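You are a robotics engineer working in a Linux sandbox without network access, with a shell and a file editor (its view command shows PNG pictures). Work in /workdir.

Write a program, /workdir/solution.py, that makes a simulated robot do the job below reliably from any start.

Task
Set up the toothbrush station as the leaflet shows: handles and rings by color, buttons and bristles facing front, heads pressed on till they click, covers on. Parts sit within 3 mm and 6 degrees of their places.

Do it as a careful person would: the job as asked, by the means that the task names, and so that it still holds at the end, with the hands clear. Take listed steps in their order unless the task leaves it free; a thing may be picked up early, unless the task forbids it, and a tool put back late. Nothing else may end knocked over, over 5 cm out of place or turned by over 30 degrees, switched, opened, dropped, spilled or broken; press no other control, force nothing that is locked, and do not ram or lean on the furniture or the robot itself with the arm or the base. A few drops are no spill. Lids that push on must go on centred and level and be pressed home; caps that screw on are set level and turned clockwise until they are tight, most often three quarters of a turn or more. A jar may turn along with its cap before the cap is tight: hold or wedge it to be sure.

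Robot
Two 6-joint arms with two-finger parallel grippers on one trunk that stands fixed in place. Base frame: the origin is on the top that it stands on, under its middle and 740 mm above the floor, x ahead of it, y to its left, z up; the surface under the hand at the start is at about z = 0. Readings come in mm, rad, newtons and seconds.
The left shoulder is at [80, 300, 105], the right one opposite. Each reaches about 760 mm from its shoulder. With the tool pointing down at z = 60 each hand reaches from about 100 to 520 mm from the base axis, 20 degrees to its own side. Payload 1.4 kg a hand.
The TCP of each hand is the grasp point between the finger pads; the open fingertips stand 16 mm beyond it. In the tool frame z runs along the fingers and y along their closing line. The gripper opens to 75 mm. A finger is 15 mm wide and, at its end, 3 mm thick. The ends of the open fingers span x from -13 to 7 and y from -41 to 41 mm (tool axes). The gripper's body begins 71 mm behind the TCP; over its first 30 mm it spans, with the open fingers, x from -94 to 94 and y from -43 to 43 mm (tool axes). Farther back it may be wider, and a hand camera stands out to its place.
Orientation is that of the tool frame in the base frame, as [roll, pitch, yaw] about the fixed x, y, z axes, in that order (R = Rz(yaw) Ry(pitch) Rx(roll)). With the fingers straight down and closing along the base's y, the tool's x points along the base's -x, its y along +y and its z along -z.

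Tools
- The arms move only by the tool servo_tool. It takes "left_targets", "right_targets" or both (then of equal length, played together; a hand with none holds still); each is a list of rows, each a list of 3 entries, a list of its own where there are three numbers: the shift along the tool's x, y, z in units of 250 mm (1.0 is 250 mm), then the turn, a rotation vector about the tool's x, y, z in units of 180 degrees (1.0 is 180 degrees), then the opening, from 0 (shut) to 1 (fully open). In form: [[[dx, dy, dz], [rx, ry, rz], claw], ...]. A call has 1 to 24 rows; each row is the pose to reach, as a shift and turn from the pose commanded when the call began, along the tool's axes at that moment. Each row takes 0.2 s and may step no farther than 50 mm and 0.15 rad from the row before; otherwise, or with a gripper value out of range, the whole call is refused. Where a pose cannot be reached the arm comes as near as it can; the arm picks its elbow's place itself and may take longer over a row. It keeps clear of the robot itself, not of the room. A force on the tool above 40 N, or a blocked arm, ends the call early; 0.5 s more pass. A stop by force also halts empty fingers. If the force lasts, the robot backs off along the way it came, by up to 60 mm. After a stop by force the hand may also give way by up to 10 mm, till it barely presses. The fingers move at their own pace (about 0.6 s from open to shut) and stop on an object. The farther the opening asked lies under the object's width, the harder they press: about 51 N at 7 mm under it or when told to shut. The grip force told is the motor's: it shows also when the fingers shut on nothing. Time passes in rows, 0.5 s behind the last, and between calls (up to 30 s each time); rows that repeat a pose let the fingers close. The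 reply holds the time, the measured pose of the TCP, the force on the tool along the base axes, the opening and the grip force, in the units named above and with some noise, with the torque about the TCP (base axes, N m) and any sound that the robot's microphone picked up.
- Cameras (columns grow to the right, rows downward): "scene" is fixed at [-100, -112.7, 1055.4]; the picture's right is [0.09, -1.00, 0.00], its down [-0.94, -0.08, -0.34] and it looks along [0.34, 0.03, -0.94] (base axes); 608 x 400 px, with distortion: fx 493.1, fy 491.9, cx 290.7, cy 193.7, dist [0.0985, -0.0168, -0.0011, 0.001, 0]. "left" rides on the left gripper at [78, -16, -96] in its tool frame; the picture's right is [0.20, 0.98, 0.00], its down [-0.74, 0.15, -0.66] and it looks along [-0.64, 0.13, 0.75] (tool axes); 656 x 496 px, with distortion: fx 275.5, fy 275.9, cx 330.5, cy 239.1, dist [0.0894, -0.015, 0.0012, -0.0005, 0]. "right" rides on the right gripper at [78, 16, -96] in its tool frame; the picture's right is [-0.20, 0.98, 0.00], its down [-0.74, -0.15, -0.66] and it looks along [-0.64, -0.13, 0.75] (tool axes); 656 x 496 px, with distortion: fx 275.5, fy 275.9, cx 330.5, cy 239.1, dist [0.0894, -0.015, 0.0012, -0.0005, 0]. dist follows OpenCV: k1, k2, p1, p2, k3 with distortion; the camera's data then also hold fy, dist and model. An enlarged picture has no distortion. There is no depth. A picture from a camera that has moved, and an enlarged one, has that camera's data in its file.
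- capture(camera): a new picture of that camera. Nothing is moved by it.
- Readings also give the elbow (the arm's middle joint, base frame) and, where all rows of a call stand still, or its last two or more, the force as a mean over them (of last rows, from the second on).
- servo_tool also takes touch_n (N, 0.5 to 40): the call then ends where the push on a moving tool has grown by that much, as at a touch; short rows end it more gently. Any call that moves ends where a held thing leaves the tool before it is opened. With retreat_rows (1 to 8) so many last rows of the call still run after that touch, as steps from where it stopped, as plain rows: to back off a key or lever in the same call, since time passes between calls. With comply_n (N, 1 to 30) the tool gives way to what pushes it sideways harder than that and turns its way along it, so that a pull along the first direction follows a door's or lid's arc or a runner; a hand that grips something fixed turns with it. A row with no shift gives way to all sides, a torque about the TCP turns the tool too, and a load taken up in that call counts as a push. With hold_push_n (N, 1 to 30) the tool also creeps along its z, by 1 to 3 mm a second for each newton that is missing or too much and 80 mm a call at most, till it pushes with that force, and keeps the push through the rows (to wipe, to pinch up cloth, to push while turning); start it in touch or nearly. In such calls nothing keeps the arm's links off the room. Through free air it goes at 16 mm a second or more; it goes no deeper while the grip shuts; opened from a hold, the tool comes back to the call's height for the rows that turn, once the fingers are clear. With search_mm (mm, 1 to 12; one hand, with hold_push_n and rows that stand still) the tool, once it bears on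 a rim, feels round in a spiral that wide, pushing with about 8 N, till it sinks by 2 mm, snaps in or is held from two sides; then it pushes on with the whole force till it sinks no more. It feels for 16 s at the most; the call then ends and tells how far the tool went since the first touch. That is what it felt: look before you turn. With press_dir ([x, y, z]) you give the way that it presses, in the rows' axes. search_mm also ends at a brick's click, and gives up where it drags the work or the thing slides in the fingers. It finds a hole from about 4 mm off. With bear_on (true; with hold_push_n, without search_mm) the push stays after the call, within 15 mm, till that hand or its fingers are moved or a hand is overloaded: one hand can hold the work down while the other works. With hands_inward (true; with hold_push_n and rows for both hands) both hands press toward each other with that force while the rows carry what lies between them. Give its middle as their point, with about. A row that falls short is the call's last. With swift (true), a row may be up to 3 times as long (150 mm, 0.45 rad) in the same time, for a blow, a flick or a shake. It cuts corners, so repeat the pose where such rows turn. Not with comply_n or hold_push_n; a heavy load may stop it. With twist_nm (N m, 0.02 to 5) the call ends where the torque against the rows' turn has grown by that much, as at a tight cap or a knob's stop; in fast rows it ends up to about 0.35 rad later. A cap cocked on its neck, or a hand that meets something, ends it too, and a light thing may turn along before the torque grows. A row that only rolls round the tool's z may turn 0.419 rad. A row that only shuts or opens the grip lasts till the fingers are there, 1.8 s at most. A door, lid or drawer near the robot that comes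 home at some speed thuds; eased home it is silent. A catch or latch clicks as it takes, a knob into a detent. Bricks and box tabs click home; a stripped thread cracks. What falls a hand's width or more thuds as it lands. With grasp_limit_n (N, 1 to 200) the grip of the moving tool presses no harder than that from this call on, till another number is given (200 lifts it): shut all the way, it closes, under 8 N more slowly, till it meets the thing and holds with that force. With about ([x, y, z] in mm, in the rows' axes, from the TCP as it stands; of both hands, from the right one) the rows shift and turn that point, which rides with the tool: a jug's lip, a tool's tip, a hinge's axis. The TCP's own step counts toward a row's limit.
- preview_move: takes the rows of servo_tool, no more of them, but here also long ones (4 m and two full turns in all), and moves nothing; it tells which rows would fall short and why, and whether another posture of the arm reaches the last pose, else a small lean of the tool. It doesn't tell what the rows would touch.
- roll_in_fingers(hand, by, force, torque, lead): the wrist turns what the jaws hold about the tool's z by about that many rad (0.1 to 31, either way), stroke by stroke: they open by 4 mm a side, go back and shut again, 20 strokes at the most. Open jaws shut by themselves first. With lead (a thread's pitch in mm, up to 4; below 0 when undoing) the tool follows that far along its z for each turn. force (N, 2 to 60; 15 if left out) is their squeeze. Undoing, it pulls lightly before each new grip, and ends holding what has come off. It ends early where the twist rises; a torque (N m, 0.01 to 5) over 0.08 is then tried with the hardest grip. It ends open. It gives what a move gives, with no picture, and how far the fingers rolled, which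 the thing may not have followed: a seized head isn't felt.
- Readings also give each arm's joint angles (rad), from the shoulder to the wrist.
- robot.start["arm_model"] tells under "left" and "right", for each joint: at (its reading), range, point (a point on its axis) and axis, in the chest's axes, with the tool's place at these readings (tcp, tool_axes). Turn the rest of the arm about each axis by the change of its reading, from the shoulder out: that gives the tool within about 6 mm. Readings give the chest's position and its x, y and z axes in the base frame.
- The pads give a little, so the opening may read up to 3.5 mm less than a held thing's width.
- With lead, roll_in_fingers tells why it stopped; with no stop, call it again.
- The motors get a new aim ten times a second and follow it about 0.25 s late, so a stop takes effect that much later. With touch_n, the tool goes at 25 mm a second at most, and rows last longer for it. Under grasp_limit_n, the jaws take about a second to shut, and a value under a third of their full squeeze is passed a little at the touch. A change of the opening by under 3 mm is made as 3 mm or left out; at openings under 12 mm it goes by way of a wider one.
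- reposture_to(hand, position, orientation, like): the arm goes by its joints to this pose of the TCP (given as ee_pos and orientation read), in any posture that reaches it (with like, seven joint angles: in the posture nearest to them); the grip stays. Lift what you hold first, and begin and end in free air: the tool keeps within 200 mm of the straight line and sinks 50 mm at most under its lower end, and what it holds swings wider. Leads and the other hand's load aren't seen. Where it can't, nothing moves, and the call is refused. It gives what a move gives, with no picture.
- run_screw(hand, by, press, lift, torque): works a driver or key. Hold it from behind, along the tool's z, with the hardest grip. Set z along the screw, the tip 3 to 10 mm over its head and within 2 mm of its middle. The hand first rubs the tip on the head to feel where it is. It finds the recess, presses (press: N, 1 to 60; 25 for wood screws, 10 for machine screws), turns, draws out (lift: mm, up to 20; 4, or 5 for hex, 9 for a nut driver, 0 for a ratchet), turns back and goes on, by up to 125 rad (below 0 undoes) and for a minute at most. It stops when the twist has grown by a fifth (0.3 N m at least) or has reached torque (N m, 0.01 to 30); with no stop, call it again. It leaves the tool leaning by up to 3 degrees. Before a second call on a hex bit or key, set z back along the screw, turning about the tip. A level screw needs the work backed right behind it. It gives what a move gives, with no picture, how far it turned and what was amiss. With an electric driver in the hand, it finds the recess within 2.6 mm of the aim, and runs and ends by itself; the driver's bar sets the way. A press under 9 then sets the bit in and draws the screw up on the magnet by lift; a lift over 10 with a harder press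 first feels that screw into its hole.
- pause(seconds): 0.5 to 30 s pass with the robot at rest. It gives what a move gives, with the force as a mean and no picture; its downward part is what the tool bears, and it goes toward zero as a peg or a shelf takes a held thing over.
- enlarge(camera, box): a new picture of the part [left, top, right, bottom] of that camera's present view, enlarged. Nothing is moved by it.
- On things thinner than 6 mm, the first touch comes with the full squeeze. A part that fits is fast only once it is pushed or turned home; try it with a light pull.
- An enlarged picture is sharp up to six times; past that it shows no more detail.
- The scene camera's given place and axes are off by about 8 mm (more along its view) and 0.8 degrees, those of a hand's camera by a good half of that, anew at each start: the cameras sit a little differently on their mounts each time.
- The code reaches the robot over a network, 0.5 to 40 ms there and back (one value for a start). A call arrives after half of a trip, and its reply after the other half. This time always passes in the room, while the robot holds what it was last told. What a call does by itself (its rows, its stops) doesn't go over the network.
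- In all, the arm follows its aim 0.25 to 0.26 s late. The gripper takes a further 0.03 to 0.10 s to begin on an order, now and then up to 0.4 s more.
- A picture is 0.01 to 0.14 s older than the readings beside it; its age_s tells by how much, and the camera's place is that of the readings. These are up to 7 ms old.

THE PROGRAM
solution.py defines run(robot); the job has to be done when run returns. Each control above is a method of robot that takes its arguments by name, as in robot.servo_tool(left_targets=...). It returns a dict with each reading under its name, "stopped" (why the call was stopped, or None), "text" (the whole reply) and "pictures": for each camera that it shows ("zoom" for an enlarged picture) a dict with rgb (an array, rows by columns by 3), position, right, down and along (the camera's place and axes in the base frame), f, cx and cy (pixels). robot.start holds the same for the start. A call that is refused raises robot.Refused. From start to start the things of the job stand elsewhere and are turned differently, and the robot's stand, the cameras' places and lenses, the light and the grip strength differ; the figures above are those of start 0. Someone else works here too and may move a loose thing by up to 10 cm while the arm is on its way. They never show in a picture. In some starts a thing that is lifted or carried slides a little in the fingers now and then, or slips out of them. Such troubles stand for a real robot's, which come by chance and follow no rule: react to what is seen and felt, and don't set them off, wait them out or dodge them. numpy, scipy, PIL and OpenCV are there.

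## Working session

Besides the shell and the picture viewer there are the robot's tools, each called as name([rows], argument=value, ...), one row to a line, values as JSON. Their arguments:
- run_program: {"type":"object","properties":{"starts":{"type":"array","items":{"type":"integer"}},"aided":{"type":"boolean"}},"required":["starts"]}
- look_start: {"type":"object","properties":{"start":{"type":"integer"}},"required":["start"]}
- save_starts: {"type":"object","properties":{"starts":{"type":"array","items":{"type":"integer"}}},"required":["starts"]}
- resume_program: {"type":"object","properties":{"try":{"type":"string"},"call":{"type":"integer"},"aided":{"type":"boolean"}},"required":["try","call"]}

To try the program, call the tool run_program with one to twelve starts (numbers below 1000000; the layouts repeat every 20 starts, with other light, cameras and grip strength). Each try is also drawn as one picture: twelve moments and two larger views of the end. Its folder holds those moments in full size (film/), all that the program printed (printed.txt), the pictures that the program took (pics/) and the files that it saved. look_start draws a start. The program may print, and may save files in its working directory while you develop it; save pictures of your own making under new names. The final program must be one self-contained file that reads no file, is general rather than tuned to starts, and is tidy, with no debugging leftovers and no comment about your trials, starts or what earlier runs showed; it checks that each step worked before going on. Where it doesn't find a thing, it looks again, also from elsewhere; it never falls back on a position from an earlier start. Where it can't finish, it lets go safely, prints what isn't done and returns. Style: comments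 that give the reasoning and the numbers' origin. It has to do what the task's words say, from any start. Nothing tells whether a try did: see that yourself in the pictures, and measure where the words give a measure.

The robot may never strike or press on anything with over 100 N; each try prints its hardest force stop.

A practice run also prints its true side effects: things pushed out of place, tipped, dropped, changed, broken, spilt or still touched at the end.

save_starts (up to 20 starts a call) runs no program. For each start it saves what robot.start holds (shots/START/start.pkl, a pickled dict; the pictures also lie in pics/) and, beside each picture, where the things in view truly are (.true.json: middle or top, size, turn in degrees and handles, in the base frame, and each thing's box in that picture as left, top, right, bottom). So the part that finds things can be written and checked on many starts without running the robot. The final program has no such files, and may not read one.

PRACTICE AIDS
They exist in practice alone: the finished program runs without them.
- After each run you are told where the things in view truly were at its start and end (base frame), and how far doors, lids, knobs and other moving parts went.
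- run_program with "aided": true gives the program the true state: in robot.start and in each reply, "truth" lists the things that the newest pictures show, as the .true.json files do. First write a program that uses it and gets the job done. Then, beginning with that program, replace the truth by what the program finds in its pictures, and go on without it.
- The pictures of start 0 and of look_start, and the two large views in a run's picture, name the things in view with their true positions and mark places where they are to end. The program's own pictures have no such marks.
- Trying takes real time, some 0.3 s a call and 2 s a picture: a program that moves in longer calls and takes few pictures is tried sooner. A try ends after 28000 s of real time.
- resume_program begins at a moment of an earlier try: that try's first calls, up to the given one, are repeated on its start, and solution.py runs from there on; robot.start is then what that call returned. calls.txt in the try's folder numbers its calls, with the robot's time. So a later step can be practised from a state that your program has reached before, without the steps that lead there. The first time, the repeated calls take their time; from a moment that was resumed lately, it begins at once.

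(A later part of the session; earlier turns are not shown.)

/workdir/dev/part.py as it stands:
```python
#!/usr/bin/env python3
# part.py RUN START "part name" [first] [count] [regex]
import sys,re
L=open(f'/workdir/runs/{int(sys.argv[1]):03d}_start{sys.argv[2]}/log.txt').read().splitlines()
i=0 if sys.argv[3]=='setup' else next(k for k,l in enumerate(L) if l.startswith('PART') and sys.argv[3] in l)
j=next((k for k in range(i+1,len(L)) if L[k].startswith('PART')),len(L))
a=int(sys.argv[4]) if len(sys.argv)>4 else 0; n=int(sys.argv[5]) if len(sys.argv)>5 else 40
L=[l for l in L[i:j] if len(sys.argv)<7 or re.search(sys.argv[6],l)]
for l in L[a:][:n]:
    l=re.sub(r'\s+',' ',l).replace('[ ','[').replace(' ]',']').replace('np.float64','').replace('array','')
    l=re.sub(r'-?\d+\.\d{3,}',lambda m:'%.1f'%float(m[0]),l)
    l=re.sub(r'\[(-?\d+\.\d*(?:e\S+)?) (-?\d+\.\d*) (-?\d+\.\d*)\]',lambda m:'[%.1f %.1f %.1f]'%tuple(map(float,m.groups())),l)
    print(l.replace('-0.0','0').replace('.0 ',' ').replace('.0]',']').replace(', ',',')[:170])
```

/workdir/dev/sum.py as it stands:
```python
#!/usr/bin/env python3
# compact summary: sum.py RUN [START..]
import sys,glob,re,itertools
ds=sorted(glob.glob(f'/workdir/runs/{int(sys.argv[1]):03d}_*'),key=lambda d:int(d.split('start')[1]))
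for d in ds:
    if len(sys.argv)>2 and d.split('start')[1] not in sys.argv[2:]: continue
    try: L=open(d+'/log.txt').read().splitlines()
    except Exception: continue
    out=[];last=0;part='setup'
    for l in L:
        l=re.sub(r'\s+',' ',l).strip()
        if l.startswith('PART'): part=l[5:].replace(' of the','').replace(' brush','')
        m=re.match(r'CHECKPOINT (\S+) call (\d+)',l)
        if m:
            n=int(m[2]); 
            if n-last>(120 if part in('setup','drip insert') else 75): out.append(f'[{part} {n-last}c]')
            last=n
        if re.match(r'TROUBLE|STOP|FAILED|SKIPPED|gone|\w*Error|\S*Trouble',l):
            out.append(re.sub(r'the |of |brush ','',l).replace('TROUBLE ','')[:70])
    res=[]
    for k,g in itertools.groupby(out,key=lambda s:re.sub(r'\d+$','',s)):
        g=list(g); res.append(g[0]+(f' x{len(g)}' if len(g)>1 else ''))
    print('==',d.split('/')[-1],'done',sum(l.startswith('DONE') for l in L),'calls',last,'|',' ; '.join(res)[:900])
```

run_program(starts=[108,109,110,112,113,114,115,116,117,118,119,120], aided=true)

```text
start 108: the program ran to its end; ended at 1487 s after 1249 calls; force stops 0; side effects: none; picture: runs/041_start108/film.png
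truly, at the start (base frame, mm): toothbrush station middle [293.0, -147.0, 18.0], turned -76.0 degrees; drip insert middle [239.0, -423.0, 12.0], turned -94.0 degrees; rinsing tumbler middle [332.0, -495.0, 40.0], turned -94.0 degrees; travel toothpaste middle [340.0, -359.0, 47.0], turned -94.0 degrees; floss pot middle [336.0, -425.0, 21.0], turned -94.0 degrees; blue brush handle middle [403.0, 160.0, 74.0], turned -90.0 degrees; blue name ring middle [282.0, 220.0, 9.0], turned -90.0 degrees; bristle cover middle [225.0, 280.0, 19.0], turned -90.0 degrees; pink brush handle middle [403.0, 280.0, 74.0], turned -90.0 degrees; pink name ring middle [282.0, 100.0, 9.0], turned -90.0 degrees; bristle cover middle [225.0, 220.0, 19.0], turned -90.0 degrees; green brush handle middle [403.0, 100.0, 74.0], turned -90.0 degrees; green name ring middle [274.0, 298.0, 9.0], turned -157.0 degrees; bristle cover middle [225.0, 160.0, 19.0], turned -90.0 degrees; orange brush handle middle [403.0, 220.0, 74.0], turned -90.0 degrees; orange name ring middle [269.0, 174.0, 9.0], turned -172.0 degrees
truly, at the end (base frame, mm): toothbrush station middle [209.0, -56.0, 18.0], turned 178.0 degrees; drip insert middle [210.0, -26.0, 20.0], turned 178.0 degrees; rinsing tumbler middle [264.0, -27.0, 52.0], turned -66.0 degrees; travel toothpaste middle [205.0, -25.0, 59.0], turned -3.0 degrees; floss pot middle [151.0, -23.0, 33.0], turned -35.0 degrees; blue brush handle middle [304.0, -97.0, 82.0], turned 176.0 degrees; blue name ring middle [304.0, -98.0, 129.0], turned 168.0 degrees; bristle cover middle [113.0, -87.0, 188.0], turned 177.0 degrees; pink brush handle middle [240.0, -95.0, 82.0], turned 178.0 degrees; pink name ring middle [239.0, -95.0, 129.0], turned -137.0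 degrees; bristle cover middle [174.0, -89.0, 188.0], turned 176.0 degrees; green brush handle middle [175.0, -92.0, 82.0], turned 177.0 degrees; green name ring middle [176.0, -93.0, 129.0], turned 24.0 degrees; bristle cover middle [303.0, -93.0, 188.0], turned 178.0 degrees; orange brush handle middle [112.0, -90.0, 82.0], turned 178.0 degrees; orange name ring middle [112.0, -90.0, 129.0], turned -179.0 degrees
The station is set up.

start 109: the program ran to its end; ended at 1441 s after 1192 calls; force stops 0; side effects: none; picture: runs/041_start109/film.png
truly, at the start (base frame, mm): toothbrush station middle [246.0, -135.0, 18.0], turned -83.0 degrees; drip insert middle [232.0, -427.0, 12.0], turned -89.0 degrees; rinsing tumbler middle [330.0, -492.0, 40.0], turned -89.0 degrees; travel toothpaste middle [329.0, -356.0, 47.0], turned -89.0 degrees; floss pot middle [230.0, -563.0, 17.0], turned -31.0 degrees; blue brush handle middle [403.0, 160.0, 74.0], turned -90.0 degrees; blue name ring middle [282.0, 220.0, 9.0], turned -90.0 degrees; bristle cover middle [225.0, 280.0, 19.0], turned -90.0 degrees; pink brush handle middle [403.0, 280.0, 74.0], turned -90.0 degrees; pink name ring middle [282.0, 100.0, 9.0], turned -90.0 degrees; bristle cover middle [225.0, 220.0, 19.0], turned -90.0 degrees; green brush handle middle [403.0, 100.0, 74.0], turned -90.0 degrees; green name ring middle [282.0, 280.0, 9.0], turned -90.0 degrees; bristle cover middle [227.0, 174.0, 19.0], turned 0.0 degrees; orange brush handle middle [403.0, 220.0, 74.0], turned -90.0 degrees; orange name ring middle [282.0, 160.0, 9.0], turned -90.0 degrees
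truly, at the end (base frame, mm): toothbrush station middle [213.0, -18.0, 18.0], turned 180.0 degrees; drip insert middle [213.0, 12.0, 20.0], turned 180.0 degrees; rinsing tumbler middle [268.0, 11.0, 52.0], turned -55.0 degrees; travel toothpaste middle [206.0, 12.0, 59.0], turned 178.0 degrees; floss pot middle [152.0, 13.0, 33.0], turned 30.0 degrees; blue brush handle middle [308.0, -56.0, 82.0], turned 177.0 degrees; blue name ring middle [308.0, -56.0, 129.0], turned -145.0 degrees; bristle cover middle [118.0, -52.0, 188.0], turned 178.0 degrees; pink brush handle middle [245.0, -57.0, 82.0], turned -180.0 degrees; pink name ring middle [246.0, -57.0, 129.0], turned -88.0 degrees; bristle cover middle [181.0, -51.0, 188.0], turned -179.0 degrees; green brush handle middle [181.0, -56.0, 82.0], turned 179.0 degrees; green name ring middle [181.0, -56.0, 129.0], turned 161.0 degrees; bristle cover middle [245.0, -52.0, 188.0], turned 0.0 degrees; orange brush handle middle [117.0, -56.0, 82.0], turned -180.0 degrees; orange name ring middle [117.0, -56.0, 129.0], turned 177.0 degrees
The station is set up.

start 110: the program ran to its end; ended at 1577 s after 1314 calls; force stops 0; side effects: none; picture: runs/041_start110/film.png
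truly, at the start (base frame, mm): toothbrush station middle [275.0, -107.0, 18.0], turned 153.0 degrees; drip insert middle [245.0, -436.0, 12.0], turned 97.0 degrees; rinsing tumbler middle [334.0, -502.0, 40.0], turned -89.0 degrees; travel toothpaste middle [331.0, -366.0, 47.0], turned -89.0 degrees; floss pot middle [332.0, -432.0, 21.0], turned -89.0 degrees; blue brush handle middle [401.0, 169.0, 74.0], turned -90.0 degrees; blue name ring middle [280.0, 228.0, 9.0], turned -90.0 degrees; bristle cover middle [223.0, 288.0, 19.0], turned -90.0 degrees; pink brush handle middle [401.0, 289.0, 74.0], turned -90.0 degrees; pink name ring middle [271.0, 118.0, 9.0], turned -81.0 degrees; bristle cover middle [223.0, 228.0, 19.0], turned -90.0 degrees; green brush handle middle [401.0, 109.0, 74.0], turned -90.0 degrees; green name ring middle [280.0, 288.0, 9.0], turned -90.0 degrees; bristle cover middle [223.0, 168.0, 19.0], turned -90.0 degrees; orange brush handle middle [401.0, 229.0, 74.0], turned -90.0 degrees; orange name ring middle [280.0, 168.0, 9.0], turned -90.0 degrees
truly, at the end (base frame, mm): toothbrush station middle [215.0, -20.0, 18.0], turned -176.0 degrees; drip insert middle [214.0, 10.0, 20.0], turned -177.0 degrees; rinsing tumbler middle [269.0, 14.0, 52.0], turned -53.0 degrees; travel toothpaste middle [208.0, 10.0, 59.0], turned 2.0 degrees; floss pot middle [153.0, 7.0, 33.0], turned -48.0 degrees; blue brush handle middle [313.0, -51.0, 82.0], turned -177.0 degrees; blue name ring middle [312.0, -51.0, 129.0], turned -142.0 degrees; bristle cover middle [121.0, -60.0, 188.0], turned -177.0 degrees; pink brush handle middle [250.0, -55.0, 82.0], turned -176.0 degrees; pink name ring middle [251.0, -56.0, 129.0], turned -135.0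 degrees; bristle cover middle [185.0, -56.0, 188.0], turned -176.0 degrees; green brush handle middle [186.0, -59.0, 82.0], turned -176.0 degrees; green name ring middle [187.0, -60.0, 129.0], turned 157.0 degrees; bristle cover middle [312.0, -47.0, 188.0], turned -175.0 degrees; orange brush handle middle [122.0, -64.0, 82.0], turned -176.0 degrees; orange name ring middle [122.0, -64.0, 129.0], turned -134.0 degrees
The station is set up.

start 112: the program ran to its end; ended at 1386 s after 1177 calls; force stops 0; side effects: none; picture: runs/041_start112/film.png
truly, at the start (base frame, mm): toothbrush station middle [274.0, -131.0, 18.0], turned -101.0 degrees; drip insert middle [240.0, -430.0, 12.0], turned -90.0 degrees; rinsing tumbler middle [337.0, -496.0, 40.0], turned -90.0 degrees; travel toothpaste middle [337.0, -360.0, 47.0], turned -90.0 degrees; floss pot middle [335.0, -565.0, 17.0], turned -56.0 degrees; blue brush handle middle [403.0, 160.0, 74.0], turned -90.0 degrees; blue name ring middle [282.0, 220.0, 9.0], turned -90.0 degrees; bristle cover middle [225.0, 280.0, 19.0], turned -90.0 degrees; pink brush handle middle [403.0, 280.0, 74.0], turned -90.0 degrees; pink name ring middle [282.0, 100.0, 9.0], turned -90.0 degrees; bristle cover middle [225.0, 220.0, 19.0], turned -90.0 degrees; green brush handle middle [403.0, 100.0, 74.0], turned -90.0 degrees; green name ring middle [282.0, 280.0, 9.0], turned -90.0 degrees; bristle cover middle [225.0, 160.0, 19.0], turned -90.0 degrees; orange brush handle middle [403.0, 220.0, 74.0], turned -90.0 degrees; orange name ring middle [282.0, 160.0, 9.0], turned -90.0 degrees
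truly, at the end (base frame, mm): toothbrush station middle [208.0, -19.0, 18.0], turned -178.0 degrees; drip insert middle [206.0, 11.0, 20.0], turned -178.0 degrees; rinsing tumbler middle [261.0, 13.0, 52.0], turned -48.0 degrees; travel toothpaste middle [200.0, 11.0, 59.0], turned -179.0 degrees; floss pot middle [146.0, 10.0, 33.0], turned -2.0 degrees; blue brush handle middle [305.0, -53.0, 82.0], turned -178.0 degrees; blue name ring middle [305.0, -53.0, 129.0], turned 158.0 degrees; bristle cover middle [113.0, -57.0, 188.0], turned -179.0 degrees; pink brush handle middle [241.0, -56.0, 82.0], turned 180.0 degrees; pink name ring middle [241.0, -56.0, 129.0], turned -142.0 degrees; bristle cover middle [177.0, -55.0, 188.0], turned -179.0 degrees; green brush handle middle [177.0, -58.0, 82.0], turned -178.0 degrees; green name ring middle [177.0, -58.0, 129.0], turned 153.0 degrees; bristle cover middle [306.0, -51.0, 188.0], turned -179.0 degrees; orange brush handle middle [113.0, -60.0, 82.0], turned -178.0 degrees; orange name ring middle [113.0, -60.0, 129.0], turned -146.0 degrees
The station is set up.

start 113: the program ran to its end; ended at 1952 s after 1622 calls; force stops 0; side effects: none; picture: runs/041_start113/film.png
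truly, at the start (base frame, mm): toothbrush station middle [198.0, -27.0, 18.0], turned -76.0 degrees; drip insert middle [183.0, -363.0, 12.0], turned -83.0 degrees; rinsing tumbler middle [287.0, -417.0, 40.0], turned -83.0 degrees; travel toothpaste middle [270.0, -282.0, 47.0], turned -83.0 degrees; floss pot middle [278.0, -347.0, 21.0], turned -83.0 degrees; blue brush handle middle [353.0, 260.0, 74.0], turned -90.0 degrees; blue name ring middle [232.0, 320.0, 9.0], turned -90.0 degrees; bristle cover middle [175.0, 380.0, 19.0], turned -90.0 degrees; pink brush handle middle [353.0, 380.0, 74.0], turned -90.0 degrees; pink name ring middle [232.0, 200.0, 9.0], turned -90.0 degrees; bristle cover middle [175.0, 320.0, 19.0], turned -90.0 degrees; green brush handle middle [353.0, 200.0, 74.0], turned -90.0 degrees; green name ring middle [223.0, 371.0, 9.0], turned -138.0 degrees; bristle cover middle [175.0, 260.0, 19.0], turned -90.0 degrees; orange brush handle middle [353.0, 320.0, 74.0], turned -90.0 degrees; orange name ring middle [232.0, 260.0, 9.0], turned -90.0 degrees
truly, at the end (base frame, mm): toothbrush station middle [204.0, 83.0, 18.0], turned -179.0 degrees; drip insert middle [203.0, 111.0, 20.0], turned -179.0 degrees; rinsing tumbler middle [258.0, 111.0, 52.0], turned -65.0 degrees; travel toothpaste middle [196.0, 111.0, 59.0], turned 178.0 degrees; floss pot middle [143.0, 110.0, 33.0], turned -21.0 degrees; blue brush handle middle [300.0, 46.0, 82.0], turned 180.0 degrees; blue name ring middle [300.0, 46.0, 129.0], turned 149.0 degrees; bristle cover middle [300.0, 51.0, 188.0], turned 180.0 degrees; pink brush handle middle [236.0, 46.0, 82.0], turned -179.0 degrees; pink name ring middle [236.0, 45.0, 129.0], turned -115.0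 degrees; bristle cover middle [109.0, 48.0, 188.0], turned 179.0 degrees; green brush handle middle [172.0, 44.0, 82.0], turned -179.0 degrees; green name ring middle [172.0, 45.0, 129.0], turned 56.0 degrees; bristle cover middle [173.0, 48.0, 188.0], turned 179.0 degrees; orange brush handle middle [108.0, 44.0, 82.0], turned -180.0 degrees; orange name ring middle [108.0, 44.0, 129.0], turned 143.0 degrees
The station is set up.

start 114: the program ran to its end; ended at 1412 s after 1180 calls; force stops 0; side effects: none; picture: runs/041_start114/film.png
truly, at the start (base frame, mm): toothbrush station middle [312.0, -68.0, 18.0], turned 9.0 degrees; drip insert middle [239.0, -430.0, 12.0], turned -89.0 degrees; rinsing tumbler middle [337.0, -494.0, 40.0], turned -89.0 degrees; travel toothpaste middle [334.0, -358.0, 47.0], turned -89.0 degrees; floss pot middle [336.0, -424.0, 21.0], turned -89.0 degrees; blue brush handle middle [403.0, 160.0, 74.0], turned -90.0 degrees; blue name ring middle [282.0, 220.0, 9.0], turned -90.0 degrees; bristle cover middle [225.0, 280.0, 19.0], turned -90.0 degrees; pink brush handle middle [403.0, 280.0, 74.0], turned -90.0 degrees; pink name ring middle [282.0, 100.0, 9.0], turned -90.0 degrees; bristle cover middle [225.0, 220.0, 19.0], turned -90.0 degrees; green brush handle middle [403.0, 100.0, 74.0], turned -90.0 degrees; green name ring middle [282.0, 280.0, 9.0], turned -90.0 degrees; bristle cover middle [225.0, 160.0, 19.0], turned -90.0 degrees; orange brush handle middle [403.0, 220.0, 74.0], turned -90.0 degrees; orange name ring middle [270.0, 180.0, 9.0], turned -62.0 degrees
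truly, at the end (base frame, mm): toothbrush station middle [224.0, -21.0, 18.0], turned -177.0 degrees; drip insert middle [222.0, 9.0, 20.0], turned -177.0 degrees; rinsing tumbler middle [278.0, 11.0, 52.0], turned -36.0 degrees; travel toothpaste middle [216.0, 9.0, 59.0], turned 3.0 degrees; floss pot middle [163.0, 5.0, 33.0], turned -81.0 degrees; blue brush handle middle [322.0, -53.0, 82.0], turned -177.0 degrees; blue name ring middle [322.0, -53.0, 129.0], turned -139.0 degrees; bristle cover middle [129.0, -62.0, 188.0], turned -177.0 degrees; pink brush handle middle [258.0, -57.0, 82.0], turned -177.0 degrees; pink name ring middle [257.0, -57.0, 129.0], turned -139.0 degrees; bristle cover middle [193.0, -58.0, 188.0], turned -176.0 degrees; green brush handle middle [194.0, -61.0, 82.0], turned -177.0 degrees; green name ring middle [194.0, -61.0, 129.0], turned 169.0 degrees; bristle cover middle [322.0, -51.0, 188.0], turned -176.0 degrees; orange brush handle middle [130.0, -65.0, 82.0], turned -178.0 degrees; orange name ring middle [130.0, -64.0, 129.0], turned -79.0 degrees
The station is set up.

start 115: the program ran to its end; ended at 1402 s after 1163 calls; force stops 0; side effects: none; picture: runs/041_start115/film.png
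truly, at the start (base frame, mm): toothbrush station middle [259.0, -123.0, 18.0], turned -71.0 degrees; drip insert middle [235.0, -485.0, 12.0], turned -72.0 degrees; rinsing tumbler middle [334.0, -517.0, 40.0], turned 25.0 degrees; travel toothpaste middle [306.0, -388.0, 47.0], turned -72.0 degrees; floss pot middle [326.0, -450.0, 21.0], turned -72.0 degrees; blue brush handle middle [403.0, 160.0, 74.0], turned -90.0 degrees; blue name ring middle [282.0, 220.0, 9.0], turned -90.0 degrees; bristle cover middle [221.0, 260.0, 19.0], turned -1.0 degrees; pink brush handle middle [403.0, 280.0, 74.0], turned -90.0 degrees; pink name ring middle [282.0, 100.0, 9.0], turned -90.0 degrees; bristle cover middle [225.0, 220.0, 19.0], turned -90.0 degrees; green brush handle middle [403.0, 100.0, 74.0], turned -90.0 degrees; green name ring middle [282.0, 280.0, 9.0], turned -90.0 degrees; bristle cover middle [234.0, 165.0, 19.0], turned 44.0 degrees; orange brush handle middle [403.0, 220.0, 74.0], turned -90.0 degrees; orange name ring middle [282.0, 160.0, 9.0], turned -90.0 degrees
truly, at the end (base frame, mm): toothbrush station middle [206.0, -13.0, 18.0], turned -179.0 degrees; drip insert middle [206.0, 17.0, 20.0], turned -179.0 degrees; rinsing tumbler middle [260.0, 18.0, 52.0], turned 66.0 degrees; travel toothpaste middle [199.0, 18.0, 59.0], turned 179.0 degrees; floss pot middle [145.0, 17.0, 33.0], turned -34.0 degrees; blue brush handle middle [302.0, -49.0, 82.0], turned 179.0 degrees; blue name ring middle [303.0, -49.0, 129.0], turned 155.0 degrees; bristle cover middle [110.0, -48.0, 188.0], turned 179.0 degrees; pink brush handle middle [239.0, -51.0, 82.0], turned -179.0 degrees; pink name ring middle [239.0, -51.0, 129.0], turned -130.0 degrees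; bristle cover middle [176.0, -48.0, 188.0], turned 179.0 degrees; green brush handle middle [174.0, -51.0, 82.0], turned -178.0 degrees; green name ring middle [175.0, -51.0, 129.0], turned -163.0 degrees; bristle cover middle [239.0, -47.0, 188.0], turned 0.0 degrees; orange brush handle middle [110.0, -52.0, 82.0], turned -180.0 degrees; orange name ring middle [110.0, -53.0, 129.0], turned 165.0 degrees
The station is set up.

start 116: the program ran to its end; ended at 1859 s after 1581 calls; force stops 0; side effects: none; picture: runs/041_start116/film.png
truly, at the start (base frame, mm): toothbrush station middle [284.0, -131.0, 18.0], turned -104.0 degrees; drip insert middle [240.0, -430.0, 12.0], turned -90.0 degrees; rinsing tumbler middle [337.0, -496.0, 40.0], turned -90.0 degrees; travel toothpaste middle [337.0, -360.0, 47.0], turned -90.0 degrees; floss pot middle [337.0, -426.0, 21.0], turned -90.0 degrees; blue brush handle middle [403.0, 160.0, 74.0], turned -90.0 degrees; blue name ring middle [282.0, 220.0, 9.0], turned -90.0 degrees; bristle cover middle [225.0, 280.0, 19.0], turned -90.0 degrees; pink brush handle middle [403.0, 280.0, 74.0], turned -90.0 degrees; pink name ring middle [282.0, 100.0, 9.0], turned -90.0 degrees; bristle cover middle [225.0, 220.0, 19.0], turned -90.0 degrees; green brush handle middle [403.0, 100.0, 74.0], turned -90.0 degrees; green name ring middle [269.0, 260.0, 9.0], turned 145.0 degrees; bristle cover middle [225.0, 160.0, 19.0], turned -90.0 degrees; orange brush handle middle [403.0, 220.0, 74.0], turned -90.0 degrees; orange name ring middle [277.0, 142.0, 9.0], turned -99.0 degrees
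truly, at the end (base frame, mm): toothbrush station middle [213.0, -15.0, 18.0], turned -178.0 degrees; drip insert middle [212.0, 13.0, 20.0], turned -178.0 degrees; rinsing tumbler middle [267.0, 14.0, 52.0], turned -67.0 degrees; travel toothpaste middle [206.0, 12.0, 59.0], turned 179.0 degrees; floss pot middle [152.0, 12.0, 33.0], turned -47.0 degrees; blue brush handle middle [311.0, -50.0, 82.0], turned -179.0 degrees; blue name ring middle [311.0, -50.0, 129.0], turned -145.0 degrees; bristle cover middle [117.0, -52.0, 188.0], turned -179.0 degrees; pink brush handle middle [246.0, -52.0, 82.0], turned -177.0 degrees; pink name ring middle [246.0, -52.0, 129.0], turned -131.0 degrees; bristle cover middle [183.0, -50.0, 188.0], turned -180.0 degrees; green brush handle middle [183.0, -54.0, 82.0], turned -179.0 degrees; green name ring middle [183.0, -54.0, 129.0], turned 57.0 degrees; bristle cover middle [311.0, -47.0, 188.0], turned -178.0 degrees; orange brush handle middle [118.0, -56.0, 82.0], turned -180.0 degrees; orange name ring middle [118.0, -57.0, 129.0], turned 165.0 degrees
The station is set up.

start 117: the program ran to its end; ended at 1396 s after 1170 calls; force stops 0; side effects: none; picture: runs/041_start117/film.png
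truly, at the start (base frame, mm): toothbrush station middle [247.0, -115.0, 18.0], turned -83.0 degrees; drip insert middle [190.0, -430.0, 12.0], turned -90.0 degrees; rinsing tumbler middle [234.0, -569.0, 36.0], turned 62.0 degrees; travel toothpaste middle [287.0, -360.0, 47.0], turned -90.0 degrees; floss pot middle [287.0, -426.0, 21.0], turned -90.0 degrees; blue brush handle middle [353.0, 160.0, 74.0], turned -90.0 degrees; blue name ring middle [232.0, 220.0, 9.0], turned -90.0 degrees; bristle cover middle [191.0, 261.0, 19.0], turned 84.0 degrees; pink brush handle middle [353.0, 280.0, 74.0], turned -90.0 degrees; pink name ring middle [232.0, 100.0, 9.0], turned -90.0 degrees; bristle cover middle [175.0, 220.0, 19.0], turned -90.0 degrees; green brush handle middle [353.0, 100.0, 74.0], turned -90.0 degrees; green name ring middle [232.0, 280.0, 9.0], turned -90.0 degrees; bristle cover middle [175.0, 160.0, 19.0], turned -90.0 degrees; orange brush handle middle [353.0, 220.0, 74.0], turned -90.0 degrees; orange name ring middle [232.0, 160.0, 9.0], turned -90.0 degrees
truly, at the end (base frame, mm): toothbrush station middle [221.0, -9.0, 18.0], turned -179.0 degrees; drip insert middle [221.0, 19.0, 20.0], turned -179.0 degrees; rinsing tumbler middle [277.0, 20.0, 52.0], turned 144.0 degrees; travel toothpaste middle [215.0, 19.0, 59.0], turned 179.0 degrees; floss pot middle [162.0, 19.0, 33.0], turned 14.0 degrees; blue brush handle middle [317.0, -45.0, 82.0], turned 179.0 degrees; blue name ring middle [318.0, -45.0, 129.0], turned 153.0 degrees; bristle cover middle [126.0, -45.0, 188.0], turned 0.0 degrees; pink brush handle middle [253.0, -46.0, 82.0], turned -179.0 degrees; pink name ring middle [253.0, -47.0, 129.0], turned -117.0 degrees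; bristle cover middle [191.0, -44.0, 188.0], turned -179.0 degrees; green brush handle middle [190.0, -48.0, 82.0], turned -180.0 degrees; green name ring middle [189.0, -48.0, 129.0], turned 124.0 degrees; bristle cover middle [317.0, -42.0, 188.0], turned 180.0 degrees; orange brush handle middle [125.0, -49.0, 82.0], turned -179.0 degrees; orange name ring middle [125.0, -48.0, 129.0], turned 160.0 degrees
The station is set up.

start 118: the program ran to its end; ended at 1492 s after 1264 calls; force stops 0; side effects: none; picture: runs/041_start118/film.png
truly, at the start (base frame, mm): toothbrush station middle [307.0, -129.0, 18.0], turned -107.0 degrees; drip insert middle [233.0, -434.0, 12.0], turned -93.0 degrees; rinsing tumbler middle [327.0, -505.0, 40.0], turned -93.0 degrees; travel toothpaste middle [334.0, -369.0, 47.0], turned -93.0 degrees; floss pot middle [330.0, -435.0, 21.0], turned -93.0 degrees; blue brush handle middle [403.0, 169.0, 74.0], turned -90.0 degrees; blue name ring middle [282.0, 229.0, 9.0], turned -90.0 degrees; bristle cover middle [225.0, 289.0, 19.0], turned -90.0 degrees; pink brush handle middle [403.0, 289.0, 74.0], turned -90.0 degrees; pink name ring middle [282.0, 109.0, 9.0], turned -90.0 degrees; bristle cover middle [225.0, 229.0, 19.0], turned -90.0 degrees; green brush handle middle [403.0, 109.0, 74.0], turned -90.0 degrees; green name ring middle [282.0, 289.0, 9.0], turned -90.0 degrees; bristle cover middle [225.0, 169.0, 19.0], turned -90.0 degrees; orange brush handle middle [403.0, 229.0, 74.0], turned -90.0 degrees; orange name ring middle [271.0, 167.0, 9.0], turned 174.0 degrees
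truly, at the end (base frame, mm): toothbrush station middle [219.0, -9.0, 18.0], turned 177.0 degrees; drip insert middle [221.0, 19.0, 20.0], turned 177.0 degrees; rinsing tumbler middle [276.0, 15.0, 52.0], turned -59.0 degrees; travel toothpaste middle [214.0, 20.0, 59.0], turned 176.0 degrees; floss pot middle [161.0, 21.0, 33.0], turned -80.0 degrees; blue brush handle middle [313.0, -52.0, 82.0], turned 177.0 degrees; blue name ring middle [313.0, -51.0, 129.0], turned 159.0 degrees; bristle cover middle [122.0, -38.0, 188.0], turned 176.0 degrees; pink brush handle middle [249.0, -49.0, 82.0], turned 177.0 degrees; pink name ring middle [248.0, -48.0, 129.0], turned -132.0 degrees; bristle cover middle [185.0, -42.0, 188.0], turned 177.0 degrees; green brush handle middle [185.0, -46.0, 82.0], turned 177.0 degrees; green name ring middle [184.0, -46.0, 129.0], turned 161.0 degrees; bristle cover middle [312.0, -48.0, 188.0], turned 175.0 degrees; orange brush handle middle [122.0, -43.0, 82.0], turned 177.0 degrees; orange name ring middle [122.0, -43.0, 129.0], turned 67.0 degrees
The station is set up.

start 119: the program ran to its end; ended at 1533 s after 1263 calls; force stops 0; side effects: none; picture: runs/041_start119/film.png
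truly, at the start (base frame, mm): toothbrush station middle [276.0, -127.0, 18.0], turned -69.0 degrees; drip insert middle [233.0, -433.0, 12.0], turned -82.0 degrees; rinsing tumbler middle [338.0, -485.0, 40.0], turned -82.0 degrees; travel toothpaste middle [320.0, -350.0, 47.0], turned -82.0 degrees; floss pot middle [329.0, -416.0, 21.0], turned -82.0 degrees; blue brush handle middle [403.0, 160.0, 74.0], turned -90.0 degrees; blue name ring middle [282.0, 220.0, 9.0], turned -90.0 degrees; bristle cover middle [225.0, 280.0, 19.0], turned -90.0 degrees; pink brush handle middle [403.0, 280.0, 74.0], turned -90.0 degrees; pink name ring middle [282.0, 100.0, 9.0], turned -90.0 degrees; bristle cover middle [236.0, 230.0, 19.0], turned -1.0 degrees; green brush handle middle [403.0, 100.0, 74.0], turned -90.0 degrees; green name ring middle [282.0, 280.0, 9.0], turned -90.0 degrees; bristle cover middle [220.0, 146.0, 19.0], turned 139.0 degrees; orange brush handle middle [403.0, 220.0, 74.0], turned -90.0 degrees; orange name ring middle [263.0, 143.0, 9.0], turned -34.0 degrees
truly, at the end (base frame, mm): toothbrush station middle [220.0, -22.0, 18.0], turned -177.0 degrees; drip insert middle [220.0, 8.0, 20.0], turned -177.0 degrees; rinsing tumbler middle [275.0, 12.0, 52.0], turned -52.0 degrees; travel toothpaste middle [213.0, 8.0, 59.0], turned 1.0 degrees; floss pot middle [160.0, 6.0, 33.0], turned -36.0 degrees; blue brush handle middle [318.0, -55.0, 82.0], turned -178.0 degrees; blue name ring middle [317.0, -56.0, 129.0], turned 173.0 degrees; bristle cover middle [126.0, -60.0, 188.0], turned -178.0 degrees; pink brush handle middle [254.0, -58.0, 82.0], turned -178.0 degrees; pink name ring middle [254.0, -59.0, 129.0], turned -128.0 degrees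; bristle cover middle [188.0, -57.0, 188.0], turned 1.0 degrees; green brush handle middle [190.0, -61.0, 82.0], turned -178.0 degrees; green name ring middle [190.0, -61.0, 129.0], turned 166.0 degrees; bristle cover middle [254.0, -55.0, 188.0], turned -178.0 degrees; orange brush handle middle [127.0, -64.0, 82.0], turned -178.0 degrees; orange name ring middle [126.0, -64.0, 129.0], turned -85.0 degrees
The station is set up.

start 120: the program ran to its end; ended at 1504 s after 1269 calls; force stops 0; side effects: none; picture: runs/041_start120/film.png
truly, at the start (base frame, mm): toothbrush station middle [306.0, -97.0, 18.0], turned -84.0 degrees; drip insert middle [236.0, -435.0, 12.0], turned -101.0 degrees; rinsing tumbler middle [318.0, -518.0, 40.0], turned -101.0 degrees; travel toothpaste middle [345.0, -385.0, 47.0], turned -101.0 degrees; floss pot middle [332.0, -450.0, 21.0], turned -101.0 degrees; blue brush handle middle [403.0, 160.0, 74.0], turned -90.0 degrees; blue name ring middle [282.0, 220.0, 9.0], turned -90.0 degrees; bristle cover middle [222.0, 265.0, 19.0], turned 28.0 degrees; pink brush handle middle [403.0, 280.0, 74.0], turned -90.0 degrees; pink name ring middle [282.0, 100.0, 9.0], turned -90.0 degrees; bristle cover middle [225.0, 220.0, 19.0], turned -90.0 degrees; green brush handle middle [403.0, 100.0, 74.0], turned -90.0 degrees; green name ring middle [282.0, 280.0, 9.0], turned -90.0 degrees; bristle cover middle [225.0, 160.0, 19.0], turned -90.0 degrees; orange brush handle middle [403.0, 220.0, 74.0], turned -90.0 degrees; orange name ring middle [282.0, 160.0, 9.0], turned -90.0 degrees
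truly, at the end (base frame, mm): toothbrush station middle [208.0, -20.0, 18.0], turned 179.0 degrees; drip insert middle [209.0, 10.0, 20.0], turned 179.0 degrees; rinsing tumbler middle [264.0, 8.0, 52.0], turned -63.0 degrees; travel toothpaste middle [202.0, 11.0, 59.0], turned -3.0 degrees; floss pot middle [148.0, 12.0, 33.0], turned -85.0 degrees; blue brush handle middle [303.0, -60.0, 82.0], turned 172.0 degrees; blue name ring middle [303.0, -60.0, 129.0], turned 153.0 degrees; bristle cover middle [112.0, -53.0, 188.0], turned -4.0 degrees; pink brush handle middle [239.0, -59.0, 82.0], turned 178.0 degrees; pink name ring middle [239.0, -59.0, 129.0], turned -129.0 degrees; bristle cover middle [174.0, -55.0, 188.0], turned 176.0 degrees; green brush handle middle [175.0, -57.0, 82.0], turned 178.0 degrees; green name ring middle [174.0, -57.0, 129.0], turned -162.0 degrees; bristle cover middle [303.0, -57.0, 188.0], turned 178.0 degrees; orange brush handle middle [111.0, -56.0, 82.0], turned 179.0 degrees; orange name ring middle [111.0, -55.0, 129.0], turned -152.0 degrees
The station is set up.
```

```bash
cd /workdir; python3 dev/sum.py 041 2>&1 | tail -80
```

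```text
== 041_start108 done 20 calls 1248 | [setup 121c] ; [cover blue 84c] ; [toothpaste 80c]
== 041_start109 done 20 calls 1191 | gone ['head orange brush'] 266 ; [toothpaste 76c]
== 041_start110 done 20 calls 1313 | [setup 122c] ; gone ['head blue brush'] 294 ; gone ['head green brush'] 361 ; gone ['head orange brush'] 468 ; STOP call 1064 left stopped in row 6 (left hand): held thing left tool ; tumbler slipped out fingers 1070 ; [tumbler 118c] ; [toothpaste 78c]
== 041_start112 done 20 calls 1176 | floss isn't where it was 1111 ; [floss 77c]
== 041_start113 done 20 calls 1621 | [setup 203c] ; gone ['head green brush'] 419 ; cover orange can't be reached from this side 949 ; [cover orange 98c] ; [drip insert 128c] ; tumbler doesn't go onto its place 1297 ; STOP call 1318 left stopped in row 6 (left hand): held thing left tool ; tumbler slipped out fingers 1320 ; tumbler doesn't sit right 1371 ; [tumbler 224c] ; [toothpaste 89c] ; STOP call 1564 left out reach [158.42 113.97 70.7 ] [-0.5 -0.4 -0.5] ; STOP call 1566 left out reach [158.41 113.97 70.75] [ 0.6 -0.8 0.1] ; STOP call 1570 left out reach [158.35 114.08 70.85] [0. 0. 0.7] ; STOP call 1572 left out reach [158.35 114.08 70.89] [0.2 0.1 0. ] ; [floss 118c]
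== 041_start114 done 20 calls 1179 | gone ['head blue brush'] 314 ; [cover orange 77c]
== 041_start115 done 20 calls 1162 | [setup 137c] ; gone ['head green brush'] 287 x2 ; gone ['head pink brush', 'head orange brush'] 392 ; gone ['head orange brush'] 445 ; gone ['head pink brush', 'head green brush'] 499 ; gone ['head orange brush'] 547 x2 ; head green doesn't sit right 636 ; [head green 78c]
== 041_start116 done 20 calls 1580 | gone ['head blue brush', 'head green brush'] 263 ; gone ['head pink brush'] 328 ; [green ring 119c] ; gone ['head pink brush', 'head green brush'] 516 ; STOP call 1108 right out reach [127.21 61.66 73.75] [ 0.4 -0.7 0.1] ; tumbler doesn't go onto its place 1159 x3 ; STOP call 1376 left stopped in row 6 (left hand): held thing left tool ; tumbler slipped out fingers 1378 ; FAILED tumbler tumbler slipped out fingers ; [tumbler 311c]
== 041_start117 done 20 calls 1169 | [toothpaste 80c]
== 041_start118 done 20 calls 1263 | [drip insert 149c] ; tumbler doesn't go onto its place 1056 ; [tumbler 110c] ; [toothpaste 83c]
== 041_start119 done 20 calls 1262 | drip insert slipped out fingers 925 ; STOP call 926 right stopped in row 1 (right hand): held thing left too ; right arm was stopped on its way: stopped in row 1 (right hand): held  ; [tumbler 94c] ; toothpaste doesn't sit right 1149 ; [toothpaste 95c]
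== 041_start120 done 20 calls 1268 | gone ['head blue brush'] 313 ; gone ['head pink brush'] 357 ; gone ['head pink brush', 'head orange brush'] 420 ; head blue doesn't sit right 562 ; [head blue 112c] ; cover green can't be reached from this side 833
```

```bash
cd /workdir; python3 dev/fin.py 041 2>&1 | tail -40; python3 dev/yawh.py 041 2>&1 | tail -60
```

```text
start108 handle:1/-2/0,0/+0/0,1/-1/0,1/+0/0 cover:1/+0/0,1/-2/0,2/-2/0,1/-1/0 insert:0/+0/0 tumbler:2/+0/0 paste:1/-1/0 floss:1/+0/0
start109 handle:1/-3/0,1/+0/0,0/-1/0,0/+0/0 cover:1/+0/0,1/+1/0,1/-2/0 insert:0/+0/0 tumbler:1/+0/0 paste:2/-2/0 floss:2/+0/0
start110 handle:0/-1/0,1/+0/0,1/+0/0,1/+0/0 cover:1/+1/0,1/+1/0,1/+0/0,1/-1/0 insert:1/-1/0 tumbler:1/+0/0 paste:1/-2/0 floss:2/+0/0
start112 handle:1/+0/0,0/-2/0,0/+0/0,1/+0/0 cover:1/-1/0,0/-1/0,0/-1/0 insert:1/+0/0 tumbler:2/+0/0 paste:2/-1/0 floss:2/+0/0
start113 handle:1/-1/0,1/+0/0,1/+0/0,1/-1/0 cover:1/-1/0,0/-2/0,1/-2/0 insert:2/+0/0 tumbler:3/+0/0 paste:3/-3/0 floss:2/+0/0
start114 handle:1/+0/0,0/+0/0,0/+0/0,1/-1/0 cover:1/+1/0,1/+0/0,1/+1/0,2/+0/0 insert:1/+0/0 tumbler:1/+0/0 paste:1/+0/0 floss:0/+0/0
start115 handle:1/-2/0,1/+0/0,1/+1/0,1/-1/0 cover:0/-1/0,1/-2/0,1/-2/0 insert:1/+0/0 tumbler:1/+0/0 paste:2/-2/0 floss:2/+0/0
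start116 handle:1/-1/0,0/+1/0,1/-1/0,1/-2/0 cover:1/+0/0,1/-2/0,2/-1/0 insert:2/+0/0 tumbler:3/+0/0 paste:2/-3/0 floss:1/+0/0
start117 handle:1/-2/0,1/+0/0,1/-1/0,1/+0/0 cover:1/-1/0,1/-1/0,1/+0/0,0/-1/0 insert:2/+0/0 tumbler:2/+0/0 paste:2/-2/0 floss:1/+0/0
start118 handle:0/+0/0,0/+0/0,1/+0/0,1/+0/0 cover:1/-2/0,0/+0/0,1/-1/0 insert:2/+0/0 tumbler:3/+0/0 paste:2/-1/0 floss:3/+0/0
start119 handle:0/-1/0,0/-1/0,1/-1/0,1/-1/0 cover:0/-1/0,2/-2/0,1/-1/0 insert:2/+0/0 tumbler:2/+0/0 paste:1/-2/0 floss:2/+0/0
start120 handle:0/-7/0,1/-1/0,1/-1/0,0/+0/0 cover:1/-1/0,1/-1/0,2/-3/0,1/-3/0 insert:1/+0/0 tumbler:1/+0/0 paste:2/-2/0 floss:2/+0/0
041_start108
    blue -1@153(blue handle) -3@700(cover blue)
    pink -1@198(pink handle) +1@585(head pink)
041_start109
    blue -1@129(blue handle) -3@547(head blue)
041_start110
041_start112
    pink +0@159(pink handle) -2@544(head pink)
041_start113
041_start114
041_start115
    blue +0@173(blue handle) -2@530(head blue)
    green -1@242(green handle) +1@655(head green)
041_start116
    green -1@213(green handle) -3@710(head green) -1@713(head green)
041_start117
    blue +0@133(blue handle) -2@519(head blue)
041_start118
041_start119
    blue -1@146(blue handle) -3@364(blue ring) -1@553(head blue)
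041_start120
    blue -1@146(blue handle) -7@584(head blue)
```

```bash
cd /workdir; python3 dev/part.py 041 120 "head of the blue brush" 2>&1 | cut -c1-260 | head -150
```

```text
PART head of the blue brush
 round 3 of 3 [-0.1 -2.3 2.4] [-0.2 -0.2 0.1] [] 0.6 481
 scan head of the blue brush [353.32 158.12] 0.88 (([352.15,161.56,2.99]),-90) 482
 round 4 of 4 [0.1 0.3 -0.4] [0 -0.1 0] [] 0.4 483
 plan 3.39 ((90.0),(34.0)) ((-91.3),(34.3))
 round 4 of 4 [-1.3 0.1 1.2] [0.1 -0.2 -0.1] [] 0.2 486
 examine head of the blue brush [351.4 161.4 2.8] -90.4 1 moved [-0.8 0.1 -0.2] [0.1 0.9 -0.5] 0.91 False 487
 examine head of the blue brush [352.4 161.5 2.1] -88.3 1.8 moved [1 0.1 -0.7] [0 0.8 2] 0.87 True 491
 gripped 10.6 [0 0 0.7] ((2.1),(34.1)) 29.4
 examine head of the blue brush [353.1 160.7 47.3] -88.8 1.5 moved [-1.1 0.5 0.9] [0.5 0.2 -0.4] 0.87 False 496
 post ((2.0),([231.64,-161.97,210.27]),((44.6),(32.0)))
 round 7 of 7 [0.6 0.7 -0.1] [-0.6 -0.1 -0.1] [] 0.4 498
 watch [-0.1 -0.7 0.5] 0.97 499
 round 4 of 4 [0.1 0.1 0.4] [0 0.4 0] [] 0 502
 examine head of the blue brush [313.3 -59.1 173.1] 178.7 0.4 moved [0 -0.5 -0.3] [0.6 0.2 0] 0.91 False 503
 measure [1.6 -0.2 40.5] [0.1 -0.3 -0.1] moved [0.3 0 -0.3] [-0.5 0.7 0.5] [0.5 0.2 1.1] [0 0 0] [[0.91,0.85],[0.77,0.93]] 504
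 measure [-1.6 0.4 20.7] [0 0.1 0] moved [-0.1 0 -0.2] [0.3 0.4 -0.7] [0.8 0.4 1.1] [0 0 0] [[0.96,0.89],[0.82,0.95]] 510
 measure [0.2 0 20.6] [0 0.3 -1.3] moved [0.1 0 -0.2] [0.2 0.1 -0.2] [0.7 0.5 0.7] [0 0 0] [[0.98,0.92],[0.81,0.95]] 515
 thread 18.2 0 0 [0.4 16.] [-0.8 0.2 0]
 measure [-0.1 -0.4 16.3] [-0.9 -0.3 -0.8] moved [0.1 0 -0.3] [0.3 0 0] [0.3 0.3 0.3] [0 0 0] [[0.87,0.85],[0.83,0.95]] 518
 measure [0.7 -0.6 20] [-0.2 -0.2 -0.8] moved [0.1 0 0] [-0.2 0 -0.4] [0.4 0.3 0.6] [0 0 0] [[0.97,0.88],[0.82,0.95]] 523
 measure [-0.1 0.4 22.2] [0.2 0.1 -1.2] moved [0.1 0 -0.1] [0.1 -0.1 -0.1] [0.5 0.3 0.5] [0 0 0] [[0.98,0.95],[0.8,0.93]] 528
 measure [-0.5 -0.6 21.9] [0.1 -0.1 -0.7] moved [0.1 0 -0.1] [0.3 0 0] [0.3 0.2 0.5] [0 0 0] [[0.98,0.97],[0.81,0.93]] 533
 measure [0 -0.6 21.9] [0.1 -0.4 -0.6] moved [0.1 0 -0.1] [0.1 0 0] [0.3 0.2 0.5] [0 0 0] [[0.98,1],[0.8,0.93]] 538
 measure [0.4 -0.5 21.6] [0.1 -0.6 -0.6] moved [0.1 0 -0.1] [0 0.1 0.1] [0.3 0.2 0.4] [0 0 0] [[0.98,1],[0.81,0.94]] 543
 thread 18.2 0 0 [2.3 13.4] [0.6 -0.4 -1.1]
 press 8 [-0.9 -1.8 9.5] [2.9 -2.6 9.1] 10.6 False
 press 8 [-0.6 -1.8 4.7] [2.9 -2.1 10.4] 10.6 False
 press 8 [-1.1 -1.1 4.3] [3.8 -2.6 11.1] 10.6 False
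 press 14 [-0.7 -2.3 2] [2.1 -1.9 16.2] 10.6 False
 press 19 [0.7 -4.9 -1.9] [1.5 -1.2 19.4] 10.6 False
 press 24 [0.9 -6.8 -6.7] [0.2 -0.4 23.2] 11 True
 measure [-0.2 -0.7 0] [-1.5 -0.5 -0.2] moved [-0.9 0 1.2] [-0.9 -0.3 0.6] [0.1 -0.1 0.8] [0 0 -0.1] [[0.84,0.86],[0.89,0.97]] 553
 askew 2.7
 measure [-0.3 -0.7 0] [-0.8 -0.1 -0.1] moved [0.1 -0.1 -0.1] [-0.2 0 0.5] [-0.1 -0.1 0.1] [0 0 0] [[0.82,0.87],[0.88,0.96]] 556
 askew 0
 measure [-0.2 -0.3 0.1] [1.1 -0.4 5.7] moved [-0.4 -0.5 -0.6] [0.1 -0.5 -0.5] [0.7 0.8 0.2] [0 0 0] [[0.83,0.89],[0.93,0.98]] 561
 TROUBLE the head of the blue brush doesn't sit right 562
 post ((2.0),([244.19,-165.22,233.75]),((49.8),(44.0)))
 round 8 of 8 [-0.5 1.2 0] [-0.3 0 0.1] [] 0.7 565
```

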